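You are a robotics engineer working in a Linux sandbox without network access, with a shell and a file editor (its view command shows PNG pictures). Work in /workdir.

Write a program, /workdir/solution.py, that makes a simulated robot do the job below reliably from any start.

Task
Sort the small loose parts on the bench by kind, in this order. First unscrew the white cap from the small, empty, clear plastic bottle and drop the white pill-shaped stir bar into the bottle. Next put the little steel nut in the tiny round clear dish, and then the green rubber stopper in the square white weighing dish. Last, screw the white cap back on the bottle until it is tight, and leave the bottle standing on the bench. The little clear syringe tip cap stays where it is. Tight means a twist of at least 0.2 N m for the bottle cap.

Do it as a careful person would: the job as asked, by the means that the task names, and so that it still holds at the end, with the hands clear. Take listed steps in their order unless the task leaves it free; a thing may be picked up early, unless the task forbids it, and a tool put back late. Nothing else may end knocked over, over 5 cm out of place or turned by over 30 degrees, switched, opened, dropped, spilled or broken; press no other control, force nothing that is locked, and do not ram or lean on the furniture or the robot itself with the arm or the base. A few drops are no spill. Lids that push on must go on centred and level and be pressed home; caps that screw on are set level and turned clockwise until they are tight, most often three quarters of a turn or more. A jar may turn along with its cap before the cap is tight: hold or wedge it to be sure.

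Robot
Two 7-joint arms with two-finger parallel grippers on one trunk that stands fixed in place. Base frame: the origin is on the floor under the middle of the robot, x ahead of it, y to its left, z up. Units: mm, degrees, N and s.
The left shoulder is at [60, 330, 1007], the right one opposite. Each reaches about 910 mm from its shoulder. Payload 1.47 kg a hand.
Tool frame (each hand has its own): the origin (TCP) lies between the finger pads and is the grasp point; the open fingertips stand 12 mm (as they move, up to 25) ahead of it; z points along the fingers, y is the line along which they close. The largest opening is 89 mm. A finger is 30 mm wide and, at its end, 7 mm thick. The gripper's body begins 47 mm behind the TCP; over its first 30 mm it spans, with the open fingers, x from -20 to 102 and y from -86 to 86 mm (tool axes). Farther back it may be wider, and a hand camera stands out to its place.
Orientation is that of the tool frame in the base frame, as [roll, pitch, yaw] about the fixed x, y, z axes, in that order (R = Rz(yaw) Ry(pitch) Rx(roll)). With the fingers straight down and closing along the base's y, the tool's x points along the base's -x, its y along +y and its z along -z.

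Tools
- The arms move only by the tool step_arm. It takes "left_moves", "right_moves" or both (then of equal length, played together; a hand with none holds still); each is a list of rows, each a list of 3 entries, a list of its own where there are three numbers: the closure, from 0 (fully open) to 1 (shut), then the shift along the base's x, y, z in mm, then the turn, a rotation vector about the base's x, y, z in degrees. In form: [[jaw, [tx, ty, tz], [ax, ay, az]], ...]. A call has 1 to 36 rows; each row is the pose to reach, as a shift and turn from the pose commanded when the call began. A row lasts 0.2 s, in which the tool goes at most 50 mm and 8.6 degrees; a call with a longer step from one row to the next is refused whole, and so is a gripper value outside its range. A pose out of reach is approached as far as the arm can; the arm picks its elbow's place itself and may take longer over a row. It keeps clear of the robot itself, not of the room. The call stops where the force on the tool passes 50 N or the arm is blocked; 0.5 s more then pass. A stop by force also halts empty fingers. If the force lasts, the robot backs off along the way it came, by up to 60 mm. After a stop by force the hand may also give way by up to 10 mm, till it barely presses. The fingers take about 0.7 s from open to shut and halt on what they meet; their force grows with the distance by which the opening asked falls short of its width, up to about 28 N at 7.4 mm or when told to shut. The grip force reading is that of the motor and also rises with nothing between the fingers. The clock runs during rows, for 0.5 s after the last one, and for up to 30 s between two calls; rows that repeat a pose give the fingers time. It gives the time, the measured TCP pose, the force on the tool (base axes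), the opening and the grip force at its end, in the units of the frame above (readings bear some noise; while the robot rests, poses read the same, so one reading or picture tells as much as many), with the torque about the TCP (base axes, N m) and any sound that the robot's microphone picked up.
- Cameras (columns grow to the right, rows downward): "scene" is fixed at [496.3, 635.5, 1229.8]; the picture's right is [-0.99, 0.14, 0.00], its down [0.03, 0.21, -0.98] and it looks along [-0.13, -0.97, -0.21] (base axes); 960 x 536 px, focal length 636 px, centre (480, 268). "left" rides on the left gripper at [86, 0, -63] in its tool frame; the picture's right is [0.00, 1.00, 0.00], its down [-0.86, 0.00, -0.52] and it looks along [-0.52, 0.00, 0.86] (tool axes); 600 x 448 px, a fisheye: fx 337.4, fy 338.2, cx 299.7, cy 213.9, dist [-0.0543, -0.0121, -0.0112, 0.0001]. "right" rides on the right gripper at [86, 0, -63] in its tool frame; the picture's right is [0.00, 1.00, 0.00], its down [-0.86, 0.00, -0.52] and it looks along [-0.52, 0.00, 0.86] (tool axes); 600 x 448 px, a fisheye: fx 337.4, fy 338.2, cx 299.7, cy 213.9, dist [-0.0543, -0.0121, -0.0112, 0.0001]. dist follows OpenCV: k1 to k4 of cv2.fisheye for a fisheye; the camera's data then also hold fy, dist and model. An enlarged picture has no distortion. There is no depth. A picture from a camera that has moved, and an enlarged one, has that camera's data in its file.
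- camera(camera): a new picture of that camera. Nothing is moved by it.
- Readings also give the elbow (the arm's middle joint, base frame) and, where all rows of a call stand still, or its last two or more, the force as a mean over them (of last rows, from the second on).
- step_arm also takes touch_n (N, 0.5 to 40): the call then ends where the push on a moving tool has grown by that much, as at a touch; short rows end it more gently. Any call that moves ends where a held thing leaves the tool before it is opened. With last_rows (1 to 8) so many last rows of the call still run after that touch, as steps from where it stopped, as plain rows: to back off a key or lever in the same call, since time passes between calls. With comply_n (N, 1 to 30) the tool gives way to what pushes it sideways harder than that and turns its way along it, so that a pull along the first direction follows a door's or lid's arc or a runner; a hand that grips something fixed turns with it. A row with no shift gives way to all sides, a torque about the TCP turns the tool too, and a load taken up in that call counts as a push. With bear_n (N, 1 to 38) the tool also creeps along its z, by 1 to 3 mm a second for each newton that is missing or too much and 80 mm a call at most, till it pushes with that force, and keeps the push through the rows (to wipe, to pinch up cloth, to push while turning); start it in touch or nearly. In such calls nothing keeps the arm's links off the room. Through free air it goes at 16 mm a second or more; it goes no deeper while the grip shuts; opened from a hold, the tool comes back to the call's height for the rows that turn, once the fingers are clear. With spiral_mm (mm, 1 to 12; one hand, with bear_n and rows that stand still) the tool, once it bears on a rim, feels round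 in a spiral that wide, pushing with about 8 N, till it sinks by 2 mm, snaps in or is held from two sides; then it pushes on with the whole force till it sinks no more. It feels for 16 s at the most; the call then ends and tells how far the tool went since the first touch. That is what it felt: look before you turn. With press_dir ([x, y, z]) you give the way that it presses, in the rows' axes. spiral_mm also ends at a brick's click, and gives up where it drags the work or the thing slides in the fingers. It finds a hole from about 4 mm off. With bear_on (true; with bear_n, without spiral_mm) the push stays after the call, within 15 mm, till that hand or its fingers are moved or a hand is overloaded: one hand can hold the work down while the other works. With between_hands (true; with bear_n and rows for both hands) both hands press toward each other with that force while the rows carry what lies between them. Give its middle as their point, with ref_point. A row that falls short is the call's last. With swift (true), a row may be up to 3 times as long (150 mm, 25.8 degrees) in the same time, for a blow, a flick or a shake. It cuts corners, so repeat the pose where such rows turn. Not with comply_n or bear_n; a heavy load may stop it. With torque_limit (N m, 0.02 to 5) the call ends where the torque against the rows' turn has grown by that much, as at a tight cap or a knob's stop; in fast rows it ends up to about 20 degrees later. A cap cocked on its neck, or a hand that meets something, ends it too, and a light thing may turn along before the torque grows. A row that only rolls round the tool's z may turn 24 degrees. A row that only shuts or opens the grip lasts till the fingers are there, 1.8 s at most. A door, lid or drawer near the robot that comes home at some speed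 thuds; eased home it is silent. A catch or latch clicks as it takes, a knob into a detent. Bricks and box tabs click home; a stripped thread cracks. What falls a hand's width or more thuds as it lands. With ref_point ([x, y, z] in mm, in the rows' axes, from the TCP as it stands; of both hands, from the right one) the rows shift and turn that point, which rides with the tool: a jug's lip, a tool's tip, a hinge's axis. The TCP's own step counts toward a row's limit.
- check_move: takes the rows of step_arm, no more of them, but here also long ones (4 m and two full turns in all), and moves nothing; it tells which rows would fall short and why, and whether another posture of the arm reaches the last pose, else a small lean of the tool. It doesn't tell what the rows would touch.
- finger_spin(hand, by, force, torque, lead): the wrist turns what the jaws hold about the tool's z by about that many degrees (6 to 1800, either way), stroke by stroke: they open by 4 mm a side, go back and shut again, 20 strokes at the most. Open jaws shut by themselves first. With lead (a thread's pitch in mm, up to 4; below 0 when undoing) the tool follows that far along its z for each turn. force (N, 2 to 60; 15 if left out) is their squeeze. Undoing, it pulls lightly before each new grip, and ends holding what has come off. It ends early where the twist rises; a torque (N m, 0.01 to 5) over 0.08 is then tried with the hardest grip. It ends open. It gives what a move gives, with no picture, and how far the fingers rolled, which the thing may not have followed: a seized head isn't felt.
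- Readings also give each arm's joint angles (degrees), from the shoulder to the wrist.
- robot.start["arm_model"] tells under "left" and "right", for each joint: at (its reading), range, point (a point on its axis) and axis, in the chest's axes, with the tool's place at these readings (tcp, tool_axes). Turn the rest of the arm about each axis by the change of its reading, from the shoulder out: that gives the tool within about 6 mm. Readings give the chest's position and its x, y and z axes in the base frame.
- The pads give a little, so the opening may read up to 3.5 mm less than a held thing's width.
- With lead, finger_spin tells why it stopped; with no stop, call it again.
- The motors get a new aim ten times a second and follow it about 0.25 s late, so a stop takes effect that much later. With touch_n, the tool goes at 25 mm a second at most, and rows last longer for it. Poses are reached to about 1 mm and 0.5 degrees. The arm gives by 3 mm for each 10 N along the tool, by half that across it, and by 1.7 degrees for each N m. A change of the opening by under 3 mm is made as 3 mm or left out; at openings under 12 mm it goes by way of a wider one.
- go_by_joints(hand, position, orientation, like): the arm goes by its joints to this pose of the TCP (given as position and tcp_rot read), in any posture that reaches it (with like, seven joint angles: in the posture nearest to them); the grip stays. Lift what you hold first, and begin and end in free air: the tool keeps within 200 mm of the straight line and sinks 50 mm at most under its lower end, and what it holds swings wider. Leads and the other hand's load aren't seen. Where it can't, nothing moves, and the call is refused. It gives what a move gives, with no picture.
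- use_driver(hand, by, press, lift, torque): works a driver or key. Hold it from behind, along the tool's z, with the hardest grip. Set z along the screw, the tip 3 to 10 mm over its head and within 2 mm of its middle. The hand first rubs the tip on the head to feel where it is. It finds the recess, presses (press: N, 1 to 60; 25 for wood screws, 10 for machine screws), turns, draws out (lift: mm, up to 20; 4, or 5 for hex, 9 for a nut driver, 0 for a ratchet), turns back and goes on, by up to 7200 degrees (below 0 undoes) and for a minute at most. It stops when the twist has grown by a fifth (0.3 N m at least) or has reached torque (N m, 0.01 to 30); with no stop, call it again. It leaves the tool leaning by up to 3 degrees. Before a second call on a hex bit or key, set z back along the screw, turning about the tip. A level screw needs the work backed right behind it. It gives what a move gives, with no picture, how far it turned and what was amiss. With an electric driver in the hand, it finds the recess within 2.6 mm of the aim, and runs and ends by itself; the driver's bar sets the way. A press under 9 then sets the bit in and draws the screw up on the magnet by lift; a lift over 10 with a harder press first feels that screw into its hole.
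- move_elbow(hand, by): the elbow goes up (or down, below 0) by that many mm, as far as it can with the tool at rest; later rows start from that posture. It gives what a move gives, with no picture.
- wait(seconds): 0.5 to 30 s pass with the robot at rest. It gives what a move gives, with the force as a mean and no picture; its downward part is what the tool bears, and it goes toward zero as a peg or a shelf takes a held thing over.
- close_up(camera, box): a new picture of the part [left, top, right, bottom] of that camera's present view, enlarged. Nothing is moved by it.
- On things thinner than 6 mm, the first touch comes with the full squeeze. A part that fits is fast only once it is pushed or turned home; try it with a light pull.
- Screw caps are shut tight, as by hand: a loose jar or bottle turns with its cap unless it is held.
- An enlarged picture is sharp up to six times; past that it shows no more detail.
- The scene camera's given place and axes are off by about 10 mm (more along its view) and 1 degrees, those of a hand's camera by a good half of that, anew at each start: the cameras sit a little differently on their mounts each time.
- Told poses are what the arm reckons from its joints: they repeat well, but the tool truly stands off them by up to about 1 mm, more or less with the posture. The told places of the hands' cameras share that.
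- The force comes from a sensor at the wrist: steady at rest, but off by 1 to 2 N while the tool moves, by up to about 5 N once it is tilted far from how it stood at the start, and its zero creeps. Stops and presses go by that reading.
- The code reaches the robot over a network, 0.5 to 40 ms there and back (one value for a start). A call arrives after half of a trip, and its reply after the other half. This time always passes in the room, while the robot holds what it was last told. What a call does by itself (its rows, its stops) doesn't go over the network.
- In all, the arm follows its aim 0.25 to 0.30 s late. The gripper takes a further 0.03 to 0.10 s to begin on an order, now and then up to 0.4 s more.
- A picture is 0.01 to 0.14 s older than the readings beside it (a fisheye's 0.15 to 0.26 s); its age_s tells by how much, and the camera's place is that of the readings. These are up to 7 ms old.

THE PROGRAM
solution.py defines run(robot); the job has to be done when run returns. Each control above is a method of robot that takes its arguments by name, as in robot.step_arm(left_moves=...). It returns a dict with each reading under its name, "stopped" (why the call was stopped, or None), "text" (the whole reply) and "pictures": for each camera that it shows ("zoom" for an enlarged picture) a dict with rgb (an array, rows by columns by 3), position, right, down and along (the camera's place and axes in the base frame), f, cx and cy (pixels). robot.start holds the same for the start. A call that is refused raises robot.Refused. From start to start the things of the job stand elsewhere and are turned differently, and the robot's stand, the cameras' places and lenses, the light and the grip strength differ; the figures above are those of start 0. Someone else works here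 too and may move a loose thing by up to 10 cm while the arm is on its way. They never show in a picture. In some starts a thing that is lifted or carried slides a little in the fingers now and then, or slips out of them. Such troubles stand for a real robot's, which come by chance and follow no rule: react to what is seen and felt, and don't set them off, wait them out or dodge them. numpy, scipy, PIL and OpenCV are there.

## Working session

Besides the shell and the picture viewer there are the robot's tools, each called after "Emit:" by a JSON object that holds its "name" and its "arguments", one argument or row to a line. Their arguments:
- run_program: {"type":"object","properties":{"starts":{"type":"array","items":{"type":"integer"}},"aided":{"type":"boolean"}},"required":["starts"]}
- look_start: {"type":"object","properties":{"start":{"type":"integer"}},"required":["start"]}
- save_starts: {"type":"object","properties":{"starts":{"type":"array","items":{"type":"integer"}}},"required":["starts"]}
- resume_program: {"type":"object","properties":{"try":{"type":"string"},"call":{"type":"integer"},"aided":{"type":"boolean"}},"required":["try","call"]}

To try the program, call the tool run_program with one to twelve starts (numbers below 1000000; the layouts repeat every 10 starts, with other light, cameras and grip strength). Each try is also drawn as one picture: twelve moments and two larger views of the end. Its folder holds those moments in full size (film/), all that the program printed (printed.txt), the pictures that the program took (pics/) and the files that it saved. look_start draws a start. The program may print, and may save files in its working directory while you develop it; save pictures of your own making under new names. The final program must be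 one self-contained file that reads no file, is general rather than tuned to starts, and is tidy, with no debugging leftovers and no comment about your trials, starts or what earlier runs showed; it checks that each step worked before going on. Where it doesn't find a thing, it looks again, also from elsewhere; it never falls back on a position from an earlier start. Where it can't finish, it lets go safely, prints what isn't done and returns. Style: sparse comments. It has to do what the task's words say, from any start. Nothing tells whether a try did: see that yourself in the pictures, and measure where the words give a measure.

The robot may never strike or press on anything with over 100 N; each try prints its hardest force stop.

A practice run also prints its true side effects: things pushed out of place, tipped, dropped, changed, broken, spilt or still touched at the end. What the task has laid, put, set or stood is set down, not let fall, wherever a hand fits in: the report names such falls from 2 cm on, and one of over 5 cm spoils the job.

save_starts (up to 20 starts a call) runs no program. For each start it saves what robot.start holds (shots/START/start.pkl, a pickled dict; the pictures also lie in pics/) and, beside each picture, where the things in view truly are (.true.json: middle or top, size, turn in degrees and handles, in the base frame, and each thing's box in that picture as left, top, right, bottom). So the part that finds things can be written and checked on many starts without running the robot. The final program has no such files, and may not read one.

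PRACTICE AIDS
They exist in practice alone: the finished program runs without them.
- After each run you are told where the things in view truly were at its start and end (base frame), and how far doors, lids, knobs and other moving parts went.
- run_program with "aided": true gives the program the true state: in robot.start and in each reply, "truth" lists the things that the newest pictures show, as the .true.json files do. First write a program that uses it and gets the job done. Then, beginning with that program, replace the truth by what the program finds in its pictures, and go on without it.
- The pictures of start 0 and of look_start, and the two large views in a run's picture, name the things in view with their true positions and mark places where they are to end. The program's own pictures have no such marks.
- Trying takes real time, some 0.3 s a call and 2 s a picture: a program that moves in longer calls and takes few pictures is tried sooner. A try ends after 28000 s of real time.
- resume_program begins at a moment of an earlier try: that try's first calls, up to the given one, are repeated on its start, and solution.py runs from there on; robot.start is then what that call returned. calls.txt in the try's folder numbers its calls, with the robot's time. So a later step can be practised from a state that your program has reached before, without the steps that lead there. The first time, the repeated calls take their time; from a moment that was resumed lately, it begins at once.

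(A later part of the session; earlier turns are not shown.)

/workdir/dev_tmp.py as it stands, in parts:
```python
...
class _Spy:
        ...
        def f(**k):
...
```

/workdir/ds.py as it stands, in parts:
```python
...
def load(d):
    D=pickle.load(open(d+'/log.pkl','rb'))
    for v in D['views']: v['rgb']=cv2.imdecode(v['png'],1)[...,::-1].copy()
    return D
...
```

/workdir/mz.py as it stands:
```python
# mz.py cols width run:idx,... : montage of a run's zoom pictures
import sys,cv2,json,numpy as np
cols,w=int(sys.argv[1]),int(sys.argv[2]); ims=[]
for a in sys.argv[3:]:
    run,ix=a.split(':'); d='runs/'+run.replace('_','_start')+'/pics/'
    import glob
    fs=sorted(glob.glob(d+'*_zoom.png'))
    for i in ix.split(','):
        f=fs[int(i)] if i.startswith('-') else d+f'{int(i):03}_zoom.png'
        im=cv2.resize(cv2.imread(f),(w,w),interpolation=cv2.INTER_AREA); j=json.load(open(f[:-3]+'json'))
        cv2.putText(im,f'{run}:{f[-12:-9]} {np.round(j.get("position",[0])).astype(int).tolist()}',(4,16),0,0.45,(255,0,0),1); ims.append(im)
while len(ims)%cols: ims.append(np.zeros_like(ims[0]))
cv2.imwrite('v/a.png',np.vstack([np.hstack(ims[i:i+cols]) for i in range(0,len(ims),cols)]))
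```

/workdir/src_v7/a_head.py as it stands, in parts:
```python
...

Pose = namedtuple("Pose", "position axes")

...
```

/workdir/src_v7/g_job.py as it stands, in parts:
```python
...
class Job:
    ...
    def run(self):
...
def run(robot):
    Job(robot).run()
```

Emit:
{"name": "run_program", "arguments": {
  "starts": [270,271,272,273,274,275,276,277,278,279]
}}

```text
start 270: the program ran to its end; ended at 319 s after 195 calls; force stops 0; side effects: none; picture: runs/044_start270/film.png
truly, at the start (base frame, mm): plastic bottle middle [449.0, -271.0, 954.0], turned 160.0 degrees; magnetic stir bar middle [540.0, -90.0, 904.0], turned -4.0 degrees; steel nut middle [561.0, 76.0, 902.0], turned 168.0 degrees; small clear dish middle [500.0, 31.0, 903.0], turned -115.0 degrees; rubber stopper middle [597.0, -102.0, 918.0], turned 109.0 degrees; weighing dish middle [511.0, -171.0, 913.0], turned -82.0 degrees; tube cap middle [491.0, 310.0, 993.0], turned -110.0 degrees; syringe tip cap middle [540.0, 128.0, 908.0], turned -90.0 degrees; sample tube middle [491.0, 310.0, 948.0], turned -110.0 degrees; bottle cap middle [449.0, -271.0, 1002.0], turned 160.0 degrees; run key middle [664.0, 221.0, 945.0], slid to -0.0 (shut 0.0, open 2.0); pump power switch middle [700.0, 108.0, 932.0], turned to 12.0 degrees (shut -12.0, open 12.0); stop key middle [664.0, 245.0, 945.0], slid to -0.0 (shut 0.0, open 2.0); volume key middle [664.0, 269.0, 945.0], slid to -0.0 (shut 0.0, open 2.0); glass beaker middle [558.0, 363.0, 945.0], turned -115.0 degrees; rate key middle [664.0, 293.0, 945.0], slid to -0.0 (shut 0.0, open 2.0)
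truly, at the end (base frame, mm): plastic bottle middle [451.0, -270.0, 954.0], turned 161.0 degrees; magnetic stir bar middle [442.0, -271.0, 913.0], turned -45.0 degrees; steel nut middle [499.0, 32.0, 906.0], turned -164.0 degrees; small clear dish middle [500.0, 31.0, 903.0], turned -115.0 degrees; rubber stopper middle [511.0, -171.0, 922.0], turned 109.0 degrees; weighing dish middle [511.0, -171.0, 913.0], turned -82.0 degrees; tube cap middle [491.0, 310.0, 993.0], turned -110.0 degrees; sample tube middle [491.0, 310.0, 948.0], turned -110.0 degrees; glass beaker middle [558.0, 363.0, 945.0], turned -115.0 degrees; bottle cap middle [451.0, -270.0, 1002.0], turned 154.0 degrees; tweezers arm middle [465.0, -580.0, 905.0], turned to -0.0 degrees (shut 0.0, open 3.0); tweezers middle [465.0, -588.0, 901.0], turned -92.0 degrees; rate key middle [664.0, 293.0, 945.0], slid to -0.0 (shut 0.0, open 2.0); volume key middle [664.0, 269.0, 945.0], slid to -0.0 (shut 0.0, open 2.0); stop key middle [664.0, 245.0, 945.0], slid to -0.0 (shut 0.0, open 2.0); run key middle [664.0, 221.0, 945.0], slid to -0.0 (shut 0.0, open 2.0)
truly, parts that move: run key slides from 0 (shut) to 2 (open) mm: -0 at the start, -0 to -0 on the way, -0 at the end; pump power switch turns from -12 (shut) to 12 (open) degrees: 12 at the start, 12 to 12 on the way, 12 at the end; stop key slides from 0 (shut) to 2 (open) mm: -0 at the start, -0 to -0 on the way, -0 at the end; volume key slides from 0 (shut) to 2 (open) mm: -0 at the start, -0 to -0 on the way, -0 at the end; rate key slides from 0 (shut) to 2 (open) mm: -0 at the start, -0 to -0 on the way, -0 at the end; tweezers arm turns from 0 (shut) to 3 (open) degrees: -0 at the start, -0 to -0 on the way, -0 at the end; microtube lid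 turns from 0 (shut) to 130 (open) degrees: -0 at the start, -0 to -0 on the way, -0 at the end; microtube lid turns from 0 (shut) to 130 (open) degrees: -0 at the start, -0 to -0 on the way, -0 at the end
All done.

start 271: the program ran to its end; ended at 342 s after 197 calls; force stops 0; side effects: none; picture: runs/044_start271/film.png
truly, at the start (base frame, mm): plastic bottle middle [591.0, -176.0, 954.0], turned -67.0 degrees; magnetic stir bar middle [492.0, 177.0, 904.0], turned -110.0 degrees; steel nut middle [476.0, 334.0, 902.0], turned -66.0 degrees; small clear dish middle [489.0, -194.0, 903.0], turned 52.0 degrees; rubber stopper middle [477.0, -118.0, 918.0], turned 153.0 degrees; weighing dish middle [514.0, -293.0, 913.0], turned 99.0 degrees; tube cap middle [491.0, 260.0, 993.0], turned -110.0 degrees; sample tube middle [491.0, 260.0, 948.0], turned -110.0 degrees; syringe tip cap middle [540.0, 78.0, 908.0], turned -90.0 degrees; glass beaker middle [558.0, 313.0, 945.0], turned -115.0 degrees; run key middle [664.0, 171.0, 945.0], slid to -0.0 (shut 0.0, open 2.0); stop key middle [664.0, 195.0, 945.0], slid to -0.0 (shut 0.0, open 2.0); bottle cap middle [591.0, -176.0, 1002.0], turned -67.0 degrees; volume key middle [664.0, 219.0, 945.0], slid to -0.0 (shut 0.0, open 2.0); rate key middle [664.0, 243.0, 945.0], slid to -0.0 (shut 0.0, open 2.0)
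truly, at the end (base frame, mm): plastic bottle middle [590.0, -176.0, 954.0], turned -71.0 degrees; magnetic stir bar middle [583.0, -180.0, 908.0], turned 19.0 degrees; steel nut middle [489.0, -194.0, 906.0], turned 17.0 degrees; small clear dish middle [489.0, -194.0, 903.0], turned 52.0 degrees; rubber stopper middle [513.0, -293.0, 922.0], turned 153.0 degrees; weighing dish middle [514.0, -293.0, 913.0], turned 99.0 degrees; tube cap middle [491.0, 260.0, 993.0], turned -110.0 degrees; sample tube middle [491.0, 260.0, 948.0], turned -110.0 degrees; glass beaker middle [558.0, 313.0, 945.0], turned -115.0 degrees; tweezers arm middle [465.0, -630.0, 905.0], turned to -0.0 degrees (shut 0.0, open 3.0); tweezers middle [465.0, -638.0, 901.0], turned -93.0 degrees; rate key middle [664.0, 243.0, 945.0], slid to -0.0 (shut 0.0, open 2.0); measuring cup middle [692.0, 455.0, 919.0], turned -90.0 degrees; volume key middle [664.0, 219.0, 945.0], slid to -0.0 (shut 0.0, open 2.0); stop key middle [664.0, 195.0, 945.0], slid to -0.0 (shut 0.0, open 2.0); z key middle [648.0, -535.0, 918.0], slid to -0.0 (shut 0.0, open 1.0)
truly, parts that move: run key slides from 0 (shut) to 2 (open) mm: -0 at the start, -0 to -0 on the way, -0 at the end; stop key slides from 0 (shut) to 2 (open) mm: -0 at the start, -0 to -0 on the way, -0 at the end; volume key slides from 0 (shut) to 2 (open) mm: -0 at the start, -0 to -0 on the way, -0 at the end; rate key slides from 0 (shut) to 2 (open) mm: -0 at the start, -0 to -0 on the way, -0 at the end; tweezers arm turns from 0 (shut) to 3 (open) degrees: -0 at the start, -0 to -0 on the way, -0 at the end; z key slides from 0 (shut) to 1 (open) mm: -0 at the start, -0 to -0 on the way, -0 at the end; microtube lid turns from 0 (shut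) to 130 (open) degrees: -0 at the start, -0 to -0 on the way, -0 at the end; microtube lid turns from 0 (shut) to 130 (open) degrees: -0 at the start, -0 to -0 on the way, -0 at the end
All done.

start 272: the program ran to its end; ended at 338 s after 201 calls; force stops 0; side effects: none; picture: runs/044_start272/film.png
truly, at the start (base frame, mm): plastic bottle middle [604.0, -112.0, 954.0], turned -5.0 degrees; magnetic stir bar middle [439.0, 166.0, 904.0], turned 100.0 degrees; steel nut middle [418.0, 68.0, 902.0], turned -177.0 degrees; small clear dish middle [575.0, 42.0, 903.0], turned 86.0 degrees; rubber stopper middle [574.0, -21.0, 918.0], turned 108.0 degrees; weighing dish middle [581.0, -223.0, 913.0], turned 13.0 degrees; tube cap middle [491.0, 310.0, 993.0], turned -110.0 degrees; bottle cap middle [604.0, -112.0, 1002.0], turned -5.0 degrees; sample tube middle [491.0, 310.0, 948.0], turned -110.0 degrees; syringe tip cap middle [540.0, 128.0, 908.0], turned -90.0 degrees; microtube lid middle [712.0, -197.0, 1009.0], turned to -0.0 degrees (shut 0.0, open 130.0); glass beaker middle [558.0, 363.0, 945.0], turned -115.0 degrees; microtube lid middle [714.0, -218.0, 1009.0], turned to -0.0 degrees (shut 0.0, open 130.0); microtube lid middle [715.0, -238.0, 1009.0], turned to -0.0 degrees (shut 0.0, open 130.0); microtube middle [712.0, -197.0, 989.0], turned -12.0 degrees; microtube middle [714.0, -218.0, 989.0], turned -5.0 degrees
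truly, at the end (base frame, mm): plastic bottle middle [605.0, -114.0, 954.0], turned -6.0 degrees; magnetic stir bar middle [594.0, -119.0, 908.0], turned -135.0 degrees; small clear dish middle [575.0, 42.0, 903.0], turned 86.0 degrees; rubber stopper middle [580.0, -222.0, 922.0], turned 129.0 degrees; weighing dish middle [582.0, -223.0, 913.0], turned 13.0 degrees; tube cap middle [491.0, 310.0, 993.0], turned -110.0 degrees; sample tube middle [491.0, 310.0, 948.0], turned -110.0 degrees; glass beaker middle [558.0, 363.0, 945.0], turned -115.0 degrees; tweezers arm middle [465.0, -580.0, 905.0], turned to -0.0 degrees (shut 0.0, open 3.0); tweezers middle [465.0, -588.0, 901.0], turned -92.0 degrees; rate key middle [664.0, 293.0, 945.0], slid to -0.0 (shut 0.0, open 2.0); volume key middle [664.0, 269.0, 945.0], slid to -0.0 (shut 0.0, open 2.0); stop key middle [664.0, 245.0, 945.0], slid to -0.0 (shut 0.0, open 2.0); run key middle [664.0, 221.0, 945.0], slid to -0.0 (shut 0.0, open 2.0); syringe tip cap middle [540.0, 128.0, 908.0], turned -90.0 degrees; measuring cup middle [692.0, 505.0, 919.0], turned -90.0 degrees
truly, parts that move: microtube lid turns from 0 (shut) to 130 (open) degrees: -0 at the start, -0 to -0 on the way, -0 at the end; microtube lid turns from 0 (shut) to 130 (open) degrees: -0 at the start, -0 to -0 on the way, -0 at the end; microtube lid turns from 0 (shut) to 130 (open) degrees: -0 at the start, -0 to -0 on the way, -0 at the end; tweezers arm turns from 0 (shut) to 3 (open) degrees: -0 at the start, -0 to -0 on the way, -0 at the end; rate key slides from 0 (shut) to 2 (open) mm: -0 at the start, -0 to -0 on the way, -0 at the end; volume key slides from 0 (shut) to 2 (open) mm: -0 at the start, -0 to -0 on the way, -0 at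 the end; stop key slides from 0 (shut) to 2 (open) mm: -0 at the start, -0 to -0 on the way, -0 at the end; run key slides from 0 (shut) to 2 (open) mm: -0 at the start, -0 to -0 on the way, -0 at the end
All done.

start 273: the program ran to its end; ended at 325 s after 200 calls; force stops 0; side effects: none; picture: runs/044_start273/film.png
truly, at the start (base frame, mm): plastic bottle middle [480.0, -59.0, 954.0], turned 93.0 degrees; magnetic stir bar middle [534.0, 220.0, 904.0], turned 160.0 degrees; steel nut middle [536.0, 408.0, 902.0], turned 62.0 degrees; small clear dish middle [656.0, -34.0, 903.0], turned -123.0 degrees; rubber stopper middle [542.0, 12.0, 918.0], turned -29.0 degrees; weighing dish middle [568.0, -172.0, 913.0], turned 92.0 degrees; bottle cap middle [480.0, -59.0, 1002.0], turned 93.0 degrees; tube cap middle [541.0, 310.0, 993.0], turned -110.0 degrees; sample tube middle [541.0, 310.0, 948.0], turned -110.0 degrees; syringe tip cap middle [590.0, 128.0, 908.0], turned -90.0 degrees; glass beaker middle [608.0, 363.0, 945.0], turned -115.0 degrees
truly, at the end (base frame, mm): plastic bottle middle [480.0, -61.0, 954.0], turned 92.0 degrees; magnetic stir bar middle [469.0, -48.0, 908.0], turned -46.0 degrees; steel nut middle [654.0, -35.0, 906.0], turned 54.0 degrees; small clear dish middle [656.0, -34.0, 903.0], turned -123.0 degrees; rubber stopper middle [567.0, -172.0, 922.0], turned -33.0 degrees; weighing dish middle [568.0, -172.0, 913.0], turned 92.0 degrees; tube cap middle [541.0, 310.0, 993.0], turned -110.0 degrees; sample tube middle [541.0, 310.0, 948.0], turned -110.0 degrees; glass beaker middle [608.0, 363.0, 945.0], turned -115.0 degrees; tweezers arm middle [515.0, -580.0, 905.0], turned to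 -0.0 degrees (shut 0.0, open 3.0); tweezers middle [515.0, -588.0, 901.0], turned -93.0 degrees; rate key middle [714.0, 293.0, 945.0], slid to -0.0 (shut 0.0, open 2.0); volume key middle [714.0, 269.0, 945.0], slid to -0.0 (shut 0.0, open 2.0); stop key middle [714.0, 245.0, 945.0], slid to -0.0 (shut 0.0, open 2.0); syringe tip cap middle [590.0, 128.0, 908.0], turned -90.0 degrees; run key middle [714.0, 221.0, 945.0], slid to -0.0 (shut 0.0, open 2.0)
truly, parts that move: tweezers arm turns from 0 (shut) to 3 (open) degrees: -0 at the start, -0 to -0 on the way, -0 at the end; rate key slides from 0 (shut) to 2 (open) mm: -0 at the start, -0 to -0 on the way, -0 at the end; volume key slides from 0 (shut) to 2 (open) mm: -0 at the start, -0 to -0 on the way, -0 at the end; stop key slides from 0 (shut) to 2 (open) mm: -0 at the start, -0 to -0 on the way, -0 at the end; run key slides from 0 (shut) to 2 (open) mm: -0 at the start, -0 to -0 on the way, -0 at the end; microtube lid turns from 0 (shut) to 130 (open) degrees: -0 at the start, -0 to -0 on the way, -0 at the end; microtube lid turns from 0 (shut) to 130 (open) degrees: -0 at the start, -0 to -0 on the way, -0 at the end; microtube lid turns from 0 (shut) to 130 (open) degrees: -0 at the start, -0 to -0 on the way, -0 at the end
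All done.

start 274: the program ran to its end; ended at 304 s after 195 calls; force stops 0; side effects: none; picture: runs/044_start274/film.png
truly, at the start (base frame, mm): plastic bottle middle [548.0, -162.0, 954.0], turned -68.0 degrees; magnetic stir bar middle [722.0, 56.0, 904.0], turned -78.0 degrees; steel nut middle [532.0, 54.0, 902.0], turned 54.0 degrees; small clear dish middle [599.0, 64.0, 903.0], turned -92.0 degrees; rubber stopper middle [510.0, 128.0, 918.0], turned 144.0 degrees; weighing dish middle [686.0, -73.0, 913.0], turned 37.0 degrees; bottle cap middle [548.0, -162.0, 1002.0], turned -68.0 degrees; tube cap middle [541.0, 360.0, 993.0], turned -110.0 degrees
truly, at the end (base frame, mm): plastic bottle middle [547.0, -161.0, 954.0], turned -68.0 degrees; magnetic stir bar middle [541.0, -156.0, 908.0], turned -46.0 degrees; small clear dish middle [599.0, 64.0, 903.0], turned -92.0 degrees; rubber stopper middle [686.0, -74.0, 922.0], turned 114.0 degrees; weighing dish middle [686.0, -73.0, 913.0], turned 37.0 degrees; tube cap middle [541.0, 360.0, 993.0], turned -110.0 degrees; sample tube middle [541.0, 360.0, 948.0], turned -110.0 degrees; glass beaker middle [608.0, 413.0, 945.0], turned -115.0 degrees; tweezers arm middle [515.0, -530.0, 905.0], turned to -0.0 degrees (shut 0.0, open 3.0); tweezers middle [515.0, -538.0, 901.0], turned -93.0 degrees; volume key middle [714.0, 319.0, 945.0], slid to -0.0 (shut 0.0, open 2.0); stop key middle [714.0, 295.0, 945.0], slid to -0.0 (shut 0.0, open 2.0); run key middle [714.0, 271.0, 945.0], slid to -0.0 (shut 0.0, open 2.0); space key middle [681.0, -520.0, 918.0], slid to -0.0 (shut 0.0, open 1.0); bottle cap middle [547.0, -161.0, 1002.0], turned 32.0 degrees
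truly, parts that move: tweezers arm turns from 0 (shut) to 3 (open) degrees: -0 at the start, -0 to -0 on the way, -0 at the end; rate key slides from 0 (shut) to 2 (open) mm: -0 at the start, -0 to -0 on the way, -0 at the end; volume key slides from 0 (shut) to 2 (open) mm: -0 at the start, -0 to -0 on the way, -0 at the end; stop key slides from 0 (shut) to 2 (open) mm: -0 at the start, -0 to -0 on the way, -0 at the end; run key slides from 0 (shut) to 2 (open) mm: -0 at the start, -0 to -0 on the way, -0 at the end; microtube lid turns from 0 (shut) to 130 (open) degrees: -0 at the start, -0 to -0 on the way, -0 at the end; microtube lid turns from 0 (shut) to 130 (open) degrees: -0 at the start, -0 to -0 on the way, -0 at the end; microtube lid turns from 0 (shut) to 130 (open) degrees: -0 at the start, -0 to -0 on the way, -0 at the end
All done.

start 275: the program ran to its end; ended at 341 s after 201 calls; force stops 0; side effects: none; picture: runs/044_start275/film.png
truly, at the start (base frame, mm): plastic bottle middle [635.0, -88.0, 954.0], turned 116.0 degrees; magnetic stir bar middle [527.0, 165.0, 904.0], turned 48.0 degrees; small clear dish middle [506.0, -11.0, 903.0], turned -82.0 degrees; rubber stopper middle [497.0, -193.0, 918.0], turned 61.0 degrees; weighing dish middle [493.0, -360.0, 913.0], turned -104.0 degrees; tube cap middle [541.0, 310.0, 993.0], turned -110.0 degrees
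truly, at the end (base frame, mm): plastic bottle middle [637.0, -89.0, 954.0], turned 115.0 degrees; steel nut middle [505.0, -12.0, 906.0], turned 55.0 degrees; small clear dish middle [506.0, -11.0, 903.0], turned -82.0 degrees; rubber stopper middle [494.0, -361.0, 922.0], turned 61.0 degrees; weighing dish middle [493.0, -360.0, 913.0], turned -104.0 degrees; tube cap middle [541.0, 310.0, 993.0], turned -110.0 degrees; sample tube middle [541.0, 310.0, 948.0], turned -110.0 degrees; glass beaker middle [608.0, 363.0, 945.0], turned -115.0 degrees; tweezers arm middle [515.0, -580.0, 905.0], turned to -0.0 degrees (shut 0.0, open 3.0); tweezers middle [515.0, -588.0, 901.0], turned -93.0 degrees; rate key middle [714.0, 293.0, 945.0], slid to -0.0 (shut 0.0, open 2.0); volume key middle [714.0, 269.0, 945.0], slid to -0.0 (shut 0.0, open 2.0); stop key middle [714.0, 245.0, 945.0], slid to -0.0 (shut 0.0, open 2.0); syringe tip cap middle [590.0, 128.0, 908.0], turned -90.0 degrees; run key middle [714.0, 221.0, 945.0], slid to -0.0 (shut 0.0, open 2.0); space key middle [681.0, -570.0, 918.0], slid to -0.0 (shut 0.0, open 1.0)
truly, parts that move: tweezers arm turns from 0 (shut) to 3 (open) degrees: -0 at the start, -0 to -0 on the way, -0 at the end; rate key slides from 0 (shut) to 2 (open) mm: -0 at the start, -0 to -0 on the way, -0 at the end; volume key slides from 0 (shut) to 2 (open) mm: -0 at the start, -0 to -0 on the way, -0 at the end; stop key slides from 0 (shut) to 2 (open) mm: -0 at the start, -0 to -0 on the way, -0 at the end; run key slides from 0 (shut) to 2 (open) mm: -0 at the start, -0 to -0 on the way, -0 at the end; microtube lid turns from 0 (shut) to 130 (open) degrees: -0 at the start, -0 to -0 on the way, -0 at the end; microtube lid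 turns from 0 (shut) to 130 (open) degrees: -0 at the start, -0 to -0 on the way, -0 at the end; microtube lid turns from 0 (shut) to 130 (open) degrees: -0 at the start, -0 to -0 on the way, -0 at the end
All done.

start 276: the program ran to its end; ended at 347 s after 208 calls; force stops 0; side effects: none; picture: runs/044_start276/film.png
truly, at the start (base frame, mm): plastic bottle middle [553.0, -168.0, 954.0], turned 103.0 degrees; magnetic stir bar middle [649.0, 78.0, 904.0], turned 109.0 degrees; steel nut middle [527.0, 176.0, 902.0], turned -176.0 degrees; small clear dish middle [671.0, -99.0, 903.0], turned 75.0 degrees; rubber stopper middle [505.0, 9.0, 918.0], turned 150.0 degrees; weighing dish middle [558.0, -294.0, 913.0], turned -127.0 degrees; bottle cap middle [553.0, -168.0, 1002.0], turned 103.0 degrees; tube cap middle [541.0, 310.0, 993.0], turned -110.0 degrees
truly, at the end (base frame, mm): plastic bottle middle [554.0, -167.0, 954.0], turned 104.0 degrees; magnetic stir bar middle [543.0, -154.0, 908.0], turned -49.0 degrees; steel nut middle [670.0, -97.0, 906.0], turned 167.0 degrees; small clear dish middle [671.0, -99.0, 903.0], turned 75.0 degrees; rubber stopper middle [559.0, -294.0, 922.0], turned 150.0 degrees; weighing dish middle [558.0, -294.0, 913.0], turned -127.0 degrees; tube cap middle [541.0, 310.0, 993.0], turned -110.0 degrees; sample tube middle [541.0, 310.0, 948.0], turned -110.0 degrees; glass beaker middle [608.0, 363.0, 945.0], turned -115.0 degrees; tweezers arm middle [515.0, -580.0, 905.0], turned to -0.0 degrees (shut 0.0, open 3.0); tweezers middle [515.0, -588.0, 901.0], turned -93.0 degrees; rate key middle [714.0, 293.0, 945.0], slid to -0.0 (shut 0.0, open 2.0); volume key middle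 [714.0, 269.0, 945.0], slid to -0.0 (shut 0.0, open 2.0); syringe tip cap middle [590.0, 128.0, 908.0], turned -90.0 degrees; stop key middle [714.0, 245.0, 945.0], slid to -0.0 (shut 0.0, open 2.0); run key middle [714.0, 221.0, 945.0], slid to -0.0 (shut 0.0, open 2.0)
truly, parts that move: tweezers arm turns from 0 (shut) to 3 (open) degrees: -0 at the start, -0 to -0 on the way, -0 at the end; rate key slides from 0 (shut) to 2 (open) mm: -0 at the start, -0 to -0 on the way, -0 at the end; volume key slides from 0 (shut) to 2 (open) mm: -0 at the start, -0 to -0 on the way, -0 at the end; stop key slides from 0 (shut) to 2 (open) mm: -0 at the start, -0 to -0 on the way, -0 at the end; run key slides from 0 (shut) to 2 (open) mm: -0 at the start, -0 to -0 on the way, -0 at the end; microtube lid turns from 0 (shut) to 130 (open) degrees: -0 at the start, -0 to -0 on the way, -0 at the end; microtube lid turns from 0 (shut) to 130 (open) degrees: -0 at the start, -0 to -0 on the way, -0 at the end; microtube lid turns from 0 (shut) to 130 (open) degrees: -0 at the start, -0 to -0 on the way, -0 at the end
something is in the way of the cap; trying again
the cap slipped out; trying again
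All done.

start 277: the program ran to its end; ended at 312 s after 196 calls; force stops 0; side effects: none; picture: runs/044_start277/film.png
truly, at the start (base frame, mm): plastic bottle middle [479.0, -129.0, 954.0], turned -168.0 degrees; magnetic stir bar middle [561.0, 181.0, 904.0], turned -129.0 degrees; steel nut middle [494.0, 98.0, 902.0], turned 111.0 degrees; small clear dish middle [523.0, -32.0, 903.0], turned -56.0 degrees; rubber stopper middle [536.0, 42.0, 918.0], turned 129.0 degrees; weighing dish middle [675.0, -142.0, 913.0], turned 106.0 degrees; bottle cap middle [479.0, -129.0, 1002.0], turned -168.0 degrees; tube cap middle [541.0, 310.0, 993.0], turned -110.0 degrees; sample tube middle [541.0, 310.0, 948.0], turned -110.0 degrees; syringe tip cap middle [590.0, 128.0, 908.0], turned -90.0 degrees; glass beaker middle [608.0, 363.0, 945.0], turned -115.0 degrees
truly, at the end (base frame, mm): plastic bottle middle [480.0, -132.0, 954.0], turned -170.0 degrees; magnetic stir bar middle [477.0, -130.0, 913.0], turned -25.0 degrees; steel nut middle [524.0, -32.0, 906.0], turned 88.0 degrees; small clear dish middle [523.0, -32.0, 903.0], turned -56.0 degrees; rubber stopper middle [674.0, -142.0, 922.0], turned 159.0 degrees; weighing dish middle [675.0, -142.0, 913.0], turned 106.0 degrees; tube cap middle [541.0, 310.0, 993.0], turned -110.0 degrees; sample tube middle [541.0, 310.0, 948.0], turned -110.0 degrees; glass beaker middle [608.0, 363.0, 945.0], turned -115.0 degrees; tweezers arm middle [515.0, -580.0, 905.0], turned to -0.0 degrees (shut 0.0, open 3.0); tweezers middle [515.0, -588.0, 901.0], turned -92.0 degrees; rate key middle [714.0, 293.0, 945.0], slid to -0.0 (shut 0.0, open 2.0); volume key middle [714.0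, 269.0, 945.0], slid to -0.0 (shut 0.0, open 2.0); stop key middle [714.0, 245.0, 945.0], slid to -0.0 (shut 0.0, open 2.0); syringe tip cap middle [590.0, 128.0, 908.0], turned -90.0 degrees; run key middle [714.0, 221.0, 945.0], slid to -0.0 (shut 0.0, open 2.0)
truly, parts that move: tweezers arm turns from 0 (shut) to 3 (open) degrees: -0 at the start, -0 to -0 on the way, -0 at the end; rate key slides from 0 (shut) to 2 (open) mm: -0 at the start, -0 to -0 on the way, -0 at the end; volume key slides from 0 (shut) to 2 (open) mm: -0 at the start, -0 to -0 on the way, -0 at the end; stop key slides from 0 (shut) to 2 (open) mm: -0 at the start, -0 to -0 on the way, -0 at the end; run key slides from 0 (shut) to 2 (open) mm: -0 at the start, -0 to -0 on the way, -0 at the end; microtube lid turns from 0 (shut) to 130 (open) degrees: -0 at the start, -0 to -0 on the way, -0 at the end; microtube lid turns from 0 (shut) to 130 (open) degrees: -0 at the start, -0 to -0 on the way, -0 at the end; microtube lid turns from 0 (shut) to 130 (open) degrees: -0 at the start, -0 to -0 on the way, -0 at the end
All done.

start 278: the program ran to its end; ended at 340 s after 197 calls; force stops 0; side effects: none; picture: runs/044_start278/film.png
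truly, at the start (base frame, mm): plastic bottle middle [494.0, -125.0, 954.0], turned -170.0 degrees; magnetic stir bar middle [489.0, 150.0, 904.0], turned -12.0 degrees; steel nut middle [615.0, 392.0, 902.0], turned -58.0 degrees; small clear dish middle [612.0, 7.0, 903.0], turned -160.0 degrees; rubber stopper middle [646.0, -52.0, 918.0], turned 114.0 degrees; weighing dish middle [510.0, -271.0, 913.0], turned 60.0 degrees; bottle cap middle [494.0, -125.0, 1002.0], turned -171.0 degrees; tube cap middle [541.0, 260.0, 993.0], turned -110.0 degrees; sample tube middle [541.0, 260.0, 948.0], turned -110.0 degrees; syringe tip cap middle [590.0, 78.0, 908.0], turned -90.0 degrees; glass beaker middle [608.0, 313.0, 945.0], turned -115.0 degrees
truly, at the end (base frame, mm): plastic bottle middle [495.0, -124.0, 954.0], turned -172.0 degrees; magnetic stir bar middle [483.0, -128.0, 908.0], turned -157.0 degrees; steel nut middle [614.0, 8.0, 906.0], turned -119.0 degrees; small clear dish middle [612.0, 7.0, 903.0], turned -160.0 degrees; rubber stopper middle [510.0, -270.0, 922.0], turned 114.0 degrees; weighing dish middle [510.0, -271.0, 913.0], turned 60.0 degrees; tube cap middle [541.0, 260.0, 993.0], turned -110.0 degrees; sample tube middle [541.0, 260.0, 948.0], turned -110.0 degrees; glass beaker middle [608.0, 313.0, 945.0], turned -115.0 degrees; tweezers arm middle [515.0, -630.0, 905.0], turned to -0.0 degrees (shut 0.0, open 3.0); tweezers middle [515.0, -638.0, 901.0], turned -92.0 degrees; rate key middle [714.0, 243.0, 945.0], slid to -0.0 (shut 0.0, open 2.0); volume key middle [714.0, 219.0, 945.0], slid to -0.0 (shut 0.0, open 2.0); measuring cup middle [742.0, 455.0, 919.0], turned -90.0 degrees; stop key middle [714.0, 195.0, 945.0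], slid to -0.0 (shut 0.0, open 2.0); bottle cap middle [495.0, -124.0, 1002.0], turned -165.0 degrees
truly, parts that move: tweezers arm turns from 0 (shut) to 3 (open) degrees: -0 at the start, -0 to -0 on the way, -0 at the end; rate key slides from 0 (shut) to 2 (open) mm: -0 at the start, -0 to -0 on the way, -0 at the end; volume key slides from 0 (shut) to 2 (open) mm: -0 at the start, -0 to -0 on the way, -0 at the end; stop key slides from 0 (shut) to 2 (open) mm: -0 at the start, -0 to -0 on the way, -0 at the end; run key slides from 0 (shut) to 2 (open) mm: -0 at the start, -0 to -0 on the way, -0 at the end; microtube lid turns from 0 (shut) to 130 (open) degrees: -0 at the start, -0 to -0 on the way, -0 at the end; microtube lid turns from 0 (shut) to 130 (open) degrees: -0 at the start, -0 to -0 on the way, -0 at the end; microtube lid turns from 0 (shut) to 130 (open) degrees: -0 at the start, -0 to -0 on the way, -0 at the end
All done.

start 279: the program ran to its end; ended at 344 s after 200 calls; force stops 0; side effects: none; picture: runs/044_start279/film.png
truly, at the start (base frame, mm): plastic bottle middle [434.0, -252.0, 954.0], turned 175.0 degrees; magnetic stir bar middle [581.0, -19.0, 904.0], turned -152.0 degrees; steel nut middle [479.0, 464.0, 902.0], turned -92.0 degrees; small clear dish middle [537.0, 93.0, 903.0], turned -115.0 degrees; rubber stopper middle [444.0, 26.0, 918.0], turned -32.0 degrees; weighing dish middle [587.0, -199.0, 913.0], turned 97.0 degrees; bottle cap middle [434.0, -252.0, 1002.0], turned 175.0 degrees; tube cap middle [491.0, 360.0, 993.0], turned -110.0 degrees; syringe tip cap middle [540.0, 178.0, 908.0], turned -90.0 degrees; sample tube middle [491.0, 360.0, 948.0], turned -110.0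 degrees
truly, at the end (base frame, mm): plastic bottle middle [434.0, -253.0, 954.0], turned 173.0 degrees; magnetic stir bar middle [425.0, -257.0, 913.0], turned 92.0 degrees; small clear dish middle [537.0, 93.0, 903.0], turned -115.0 degrees; rubber stopper middle [586.0, -198.0, 922.0], turned -32.0 degrees; weighing dish middle [587.0, -199.0, 913.0], turned 97.0 degrees; tube cap middle [491.0, 360.0, 993.0], turned -110.0 degrees; sample tube middle [491.0, 360.0, 948.0], turned -110.0 degrees; glass beaker middle [558.0, 413.0, 945.0], turned -115.0 degrees; tweezers arm middle [465.0, -530.0, 905.0], turned to -0.0 degrees (shut 0.0, open 3.0); tweezers middle [465.0, -538.0, 901.0], turned -93.0 degrees; bottle cap middle [434.0, -253.0, 1002.0], turned -170.0 degrees; volume key middle [664.0, 319.0, 945.0], slid to -0.0 (shut 0.0, open 2.0); stop key middle [664.0, 295.0, 945.0], slid to -0.0 (shut 0.0, open 2.0); run key middle [664.0, 271.0, 945.0], slid to -0.0 (shut 0.0, open 2.0); space key middle [631.0, -520.0, 918.0], slid to -0.0 (shut 0.0, open 1.0); z key middle [648.0, -435.0, 918.0], slid to -0.0 (shut 0.0, open 1.0)
truly, parts that move: tweezers arm turns from 0 (shut) to 3 (open) degrees: -0 at the start, -0 to -0 on the way, -0 at the end; rate key slides from 0 (shut) to 2 (open) mm: -0 at the start, -0 to -0 on the way, -0 at the end; volume key slides from 0 (shut) to 2 (open) mm: -0 at the start, -0 to -0 on the way, -0 at the end; stop key slides from 0 (shut) to 2 (open) mm: -0 at the start, -0 to -0 on the way, -0 at the end; microtube lid turns from 0 (shut) to 130 (open) degrees: -0 at the start, -0 to -0 on the way, -0 at the end; microtube lid turns from 0 (shut) to 130 (open) degrees: -0 at the start, -0 to -0 on the way,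 -0 at the end; microtube lid turns from 0 (shut) to 130 (open) degrees: -0 at the start, -0 to -0 on the way, -0 at the end; microtube lid turns from 0 (shut) to 130 (open) degrees: -0 at the start, -0 to -0 on the way, -0 at the end
All done.
```

```bash
cd /workdir; for s in 272 274 279 275 276; do echo $s $(ls runs/044_start$s/pics | grep zoom.png | cut -c1-3 | tail -n +13); done; python3 mz.py 4 330 044_272:-12,-11 044_274:-12,-11 044_279:-12,-11 044_275:-2,-17; cp v/a.png v/b.png; python3 mz.py 5 270 044_270:-1 044_271:-1 044_272:-1 044_273:-1 044_274:-1 044_275:-1 044_276:-1 044_277:-1 044_278:-1 044_279:-1; sed -n '60,85p' runs/044_start276/calls.txt | sed 's/ s step_arm//' | tr '\n' ';'; ls runs/044_start276/film
```

```text
272 025 033 083 087 095 103 108 112 120 128 131 136 139 142 149 157 160 167 174 177 184 233
274 025 033 081 085 093 101 105 108 116 124 128 132 136 139 146 154 157 164 171 174 181 226
279 025 033 083 087 095 103 109 113 121 129 132 137 140 147 155 158 165 172 175 182 232
275 026 034 084 088 096 104 108 112 120 128 131 136 139 146 154 157 164 171 174 181 233
276 025 033 086 091 095 105 113 118 121 129 137 141 144 147 151 157 165 168 175 182 186 192 242
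60 107.3;61 109.0;62 113.6;63 114.9;64 116.9;65 121.3 s go_by_joints;66 122.8;67 127.0;68 128.0 s wait;69 128.0 s close_up;70 132.2;71 135.1;72 136.1 s wait;73 136.1 s close_up;74 141.6;75 142.6 s wait;76 142.6 s close_up;77 144.0;78 146.3;79 147.5;80 148.5;81 149.2;82 150.4;83 153.2;84 154.2 s wait;85 154.2 s close_up;00_0s.png
01_43s.png
02_67s.png
03_84s.png
04_102s.png
05_121s.png
06_150s.png
07_181s.png
08_212s.png
09_251s.png
10_310s.png
11_347s.png
```

View /workdir/v/b.png

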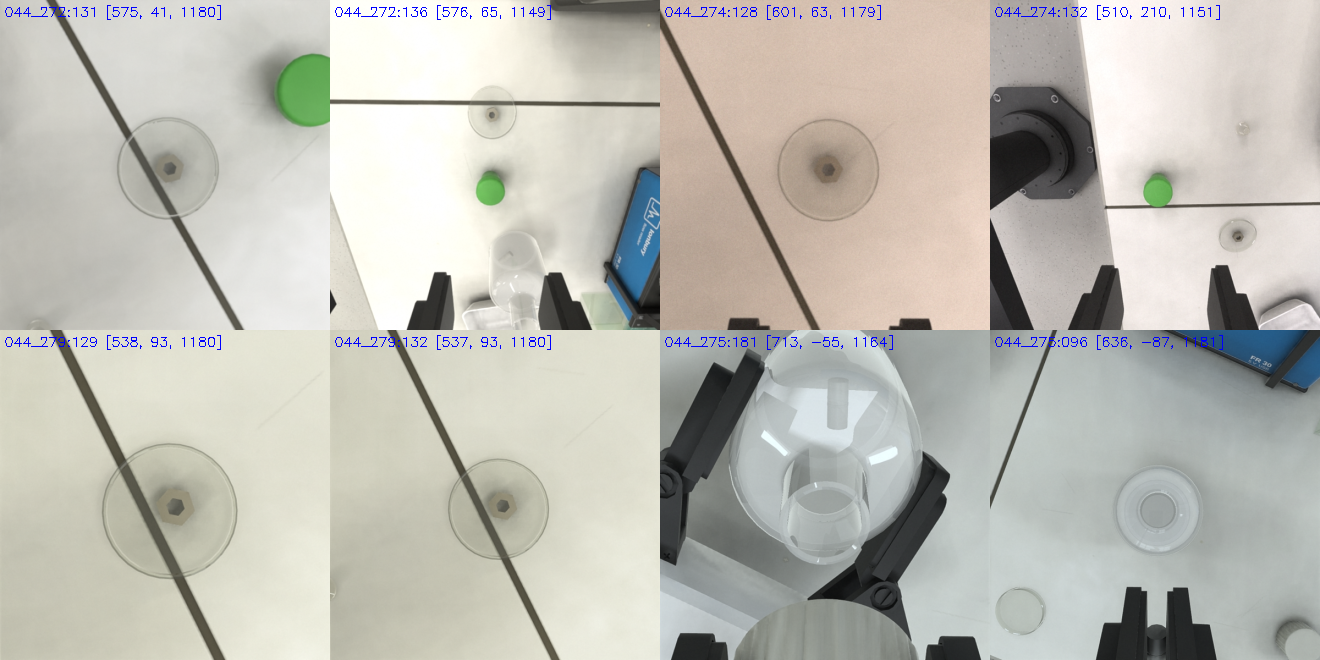

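View /workdir/v/a.png

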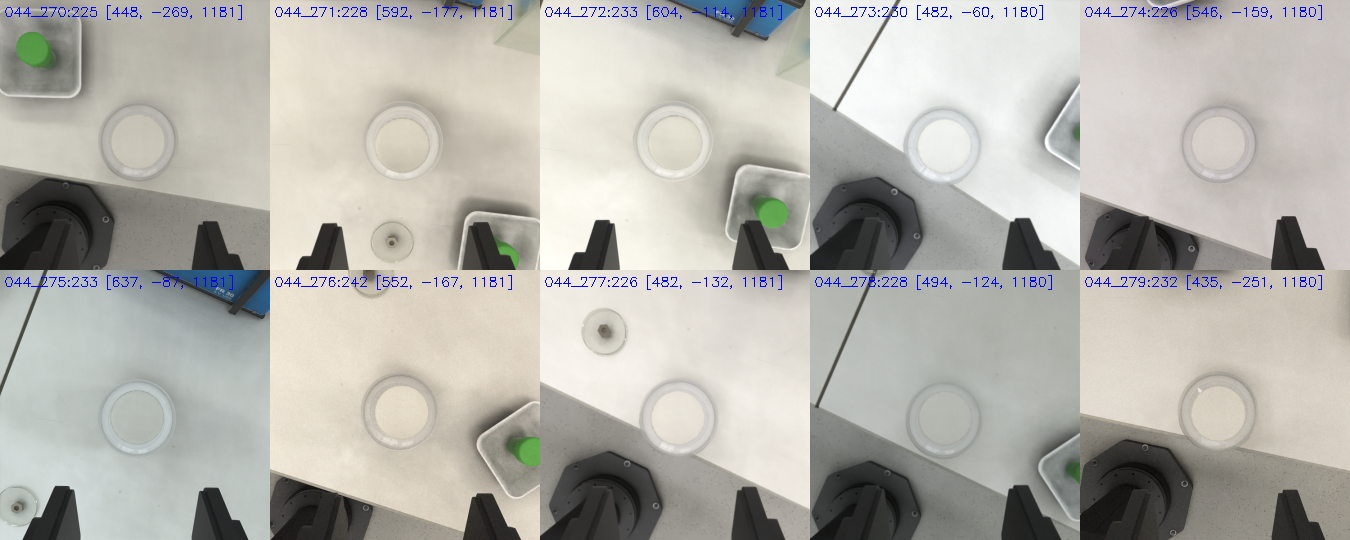

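```bash
cd /workdir && python3 - <<'E'
import cv2,json,glob,numpy as np
def crop(run,f,p,h):
    j=json.load(open(f'runs/{run}/pics/000_scene.json')); im=cv2.imread(f); s=im.shape[1]/960
    d=np.array(p)-j['position']; z=d@j['along']; u=int(s*(j['cx']+j['f']*(d@j['right'])/z)); v=int(s*(j['cy']+j['f']*(d@j['down'])/z)); h=int(h*s)
    im=cv2.copyMakeBorder(im,h,h,h,h,0)[v:v+2*h,u:u+2*h]; im=cv2.resize(im,(260,260),interpolation=cv2.INTER_CUBIC); cv2.putText(im,run[-3:]+' '+f.split('/')[-1],(4,16),0,0.5,(255,0,0),1); return im
A=[crop(f'044_start{s}',sorted(glob.glob(f'runs/044_start{s}/film/*'))[-1],p,45) for s,p in ((272,(575,42,903)),(274,(599,64,903)),(279,(537,93,903)))]
A+=[crop('044_start276',f,(553,-168,960),120) for f in sorted(glob.glob('runs/044_start276/film/*'))[4:6]]
B=[cv2.resize(cv2.imread(f'runs/044_start276/pics/{i:03}_zoom.png'),(260,260),interpolation=cv2.INTER_AREA) for i in (33,86,175,182,186)]
cv2.imwrite('v/a.png',np.vstack([np.hstack(A),np.hstack(B)]))
E
sed -n '48,69p' runs/044_start276/calls.txt | sed 's/ s step_arm//' | tr '\n' ';'
```

```text
48 87.6;49 89.8;50 90.9;51 92.5;52 93.6;53 95.8;54 97.3;55 100.6;56 101.7;57 102.8;58 104.8;59 105.9;60 107.3;61 109.0;62 113.6;63 114.9;64 116.9;65 121.3 s go_by_joints;66 122.8;67 127.0;68 128.0 s wait;69 128.0 s close_up;
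```

View /workdir/v/a.png

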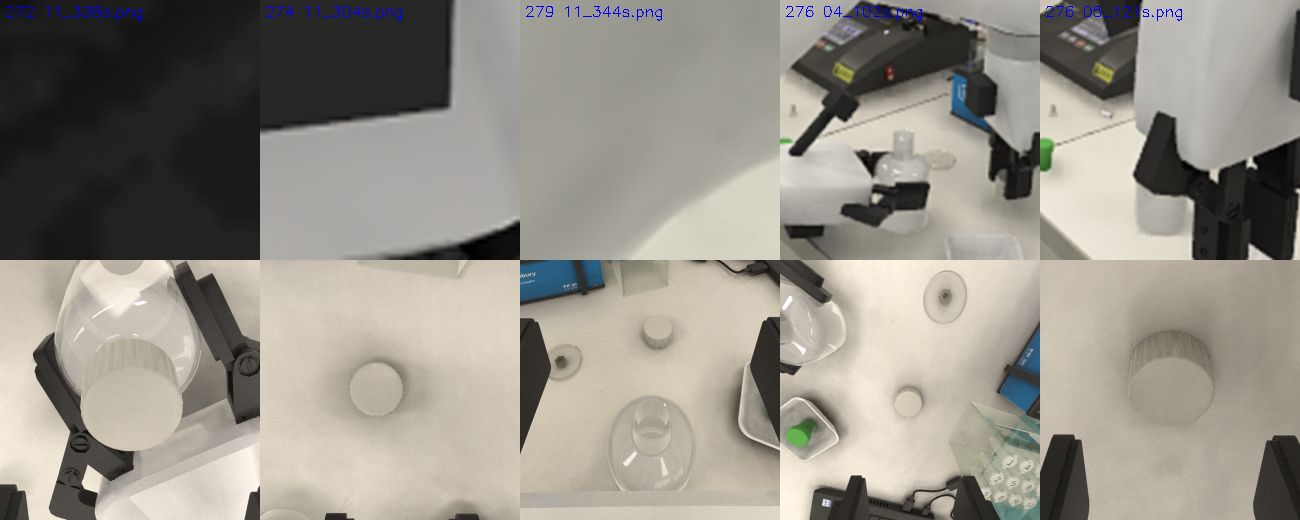

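```bash
cd /workdir && python3 mz.py 3 330 044_272:167,174 044_274:164,171 044_279:165,172; cp runs/043_start269/solution.py solution.py
```

```text
(no output)
```

View /workdir/v/a.png

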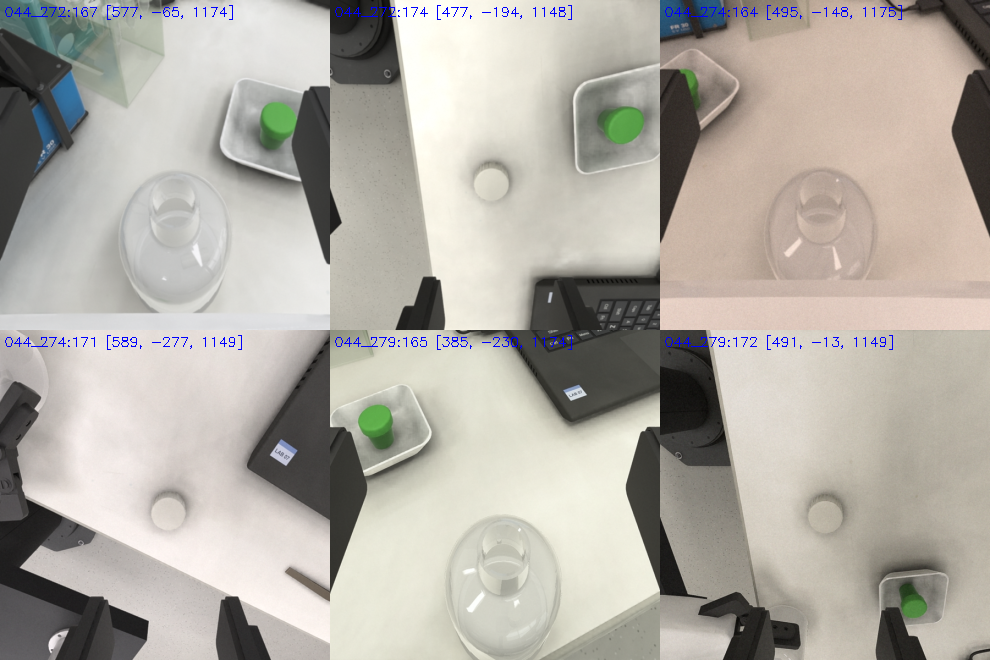

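Emit:
{"name": "resume_program", "arguments": {
  "try": "044_start276",
  "call": 56,
  "aided": true
}}

```text
start 276: the program ran to its end; ended at 102 s after 0 calls; force stops 0; side effects: clear bottle is still touched; clear bottle/cap is still touched; picture: runs/045_start276/film.png
truly, at the start (base frame, mm): plastic bottle middle [553.0, -168.0, 954.0], turned 103.0 degrees; magnetic stir bar middle [649.0, 78.0, 904.0], turned 109.0 degrees; steel nut middle [527.0, 176.0, 902.0], turned -176.0 degrees; small clear dish middle [671.0, -99.0, 903.0], turned 75.0 degrees; rubber stopper middle [505.0, 9.0, 918.0], turned 150.0 degrees; weighing dish middle [558.0, -294.0, 913.0], turned -127.0 degrees; bottle cap middle [553.0, -168.0, 1002.0], turned 103.0 degrees; tube cap middle [541.0, 310.0, 993.0], turned -110.0 degrees
truly, at the end (base frame, mm): plastic bottle middle [554.0, -168.0, 955.0], turned 103.0 degrees; magnetic stir bar middle [649.0, 78.0, 904.0], turned 109.0 degrees; steel nut middle [527.0, 176.0, 902.0], turned -176.0 degrees; small clear dish middle [671.0, -99.0, 903.0], turned 75.0 degrees; rubber stopper middle [505.0, 9.0, 918.0], turned 150.0 degrees; weighing dish middle [558.0, -294.0, 913.0], turned -127.0 degrees; bottle cap middle [672.0, -220.0, 930.0], turned 58.0 degrees; microtube middle [763.0, -218.0, 989.0], turned -5.0 degrees; microtube middle [762.0, -198.0, 989.0], turned -12.0 degrees; microtube middle [765.0, -238.0, 989.0], turned 2.0 degrees; microtube lid middle [763.0, -218.0, 1009.0], turned to -0.0 degrees (shut 0.0, open 130.0); microtube lid middle [765.0, -238.0, 1009.0], turned to -0.0 degrees (shut 0.0, open 130.0); microtube middle [780.0, -217.0, 989.0], turned 16.0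 degrees; microtube rack middle [789.0, -217.0, 953.0], turned -87.0 degrees; microtube middle [779.0, -197.0, 989.0], turned 9.0 degrees; microtube middle [782.0, -238.0, 989.0], turned -7.0 degrees
truly, parts that move: tweezers arm turns from 0 (shut) to 3 (open) degrees: -0 at the start, -0 to -0 on the way, -0 at the end; rate key slides from 0 (shut) to 2 (open) mm: -0 at the start, -0 to -0 on the way, -0 at the end; volume key slides from 0 (shut) to 2 (open) mm: -0 at the start, -0 to -0 on the way, -0 at the end; stop key slides from 0 (shut) to 2 (open) mm: -0 at the start, -0 to -0 on the way, -0 at the end; run key slides from 0 (shut) to 2 (open) mm: -0 at the start, -0 to -0 on the way, -0 at the end; microtube lid turns from 0 (shut) to 130 (open) degrees: -0 at the start, -0 to -0 on the way, -0 at the end; microtube lid turns from 0 (shut) to 130 (open) degrees: -0 at the start, -0 to -0 on the way, -0 at the end; microtube lid turns from 0 (shut) to 130 (open) degrees: -0 at the start, -0 to -0 on the way, -0 at the end
{'stopped': None, 'left_position': [547.1, -165.9, 954.1], 'left_finger_gap': 59.2, 'right_position': [671.3, -219.6, 949.0], 'right_tcp_rot': [179.9, -0.1, -19.9], 'right_wrist_force': [-0.3, 0.4, 0.2], 'right_torque': [-0.05, -0.06, 0.0], 'right_finger_gap': 32.4}
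   {'name': 'plastic bottle', 'centre': [554.0, -168.0, 955.0], 'yaw': 103.0, 'tilt': 0}
   {'name': 'bottle cap', 'centre': [672.0, -220.0, 930.0], 'yaw': 58.0, 'tilt': 0}
```

```bash
cd /workdir && cp final_v7.py solution.py && cmp solution.py runs/044_start270/solution.py && echo restored
```

```text
restored
```

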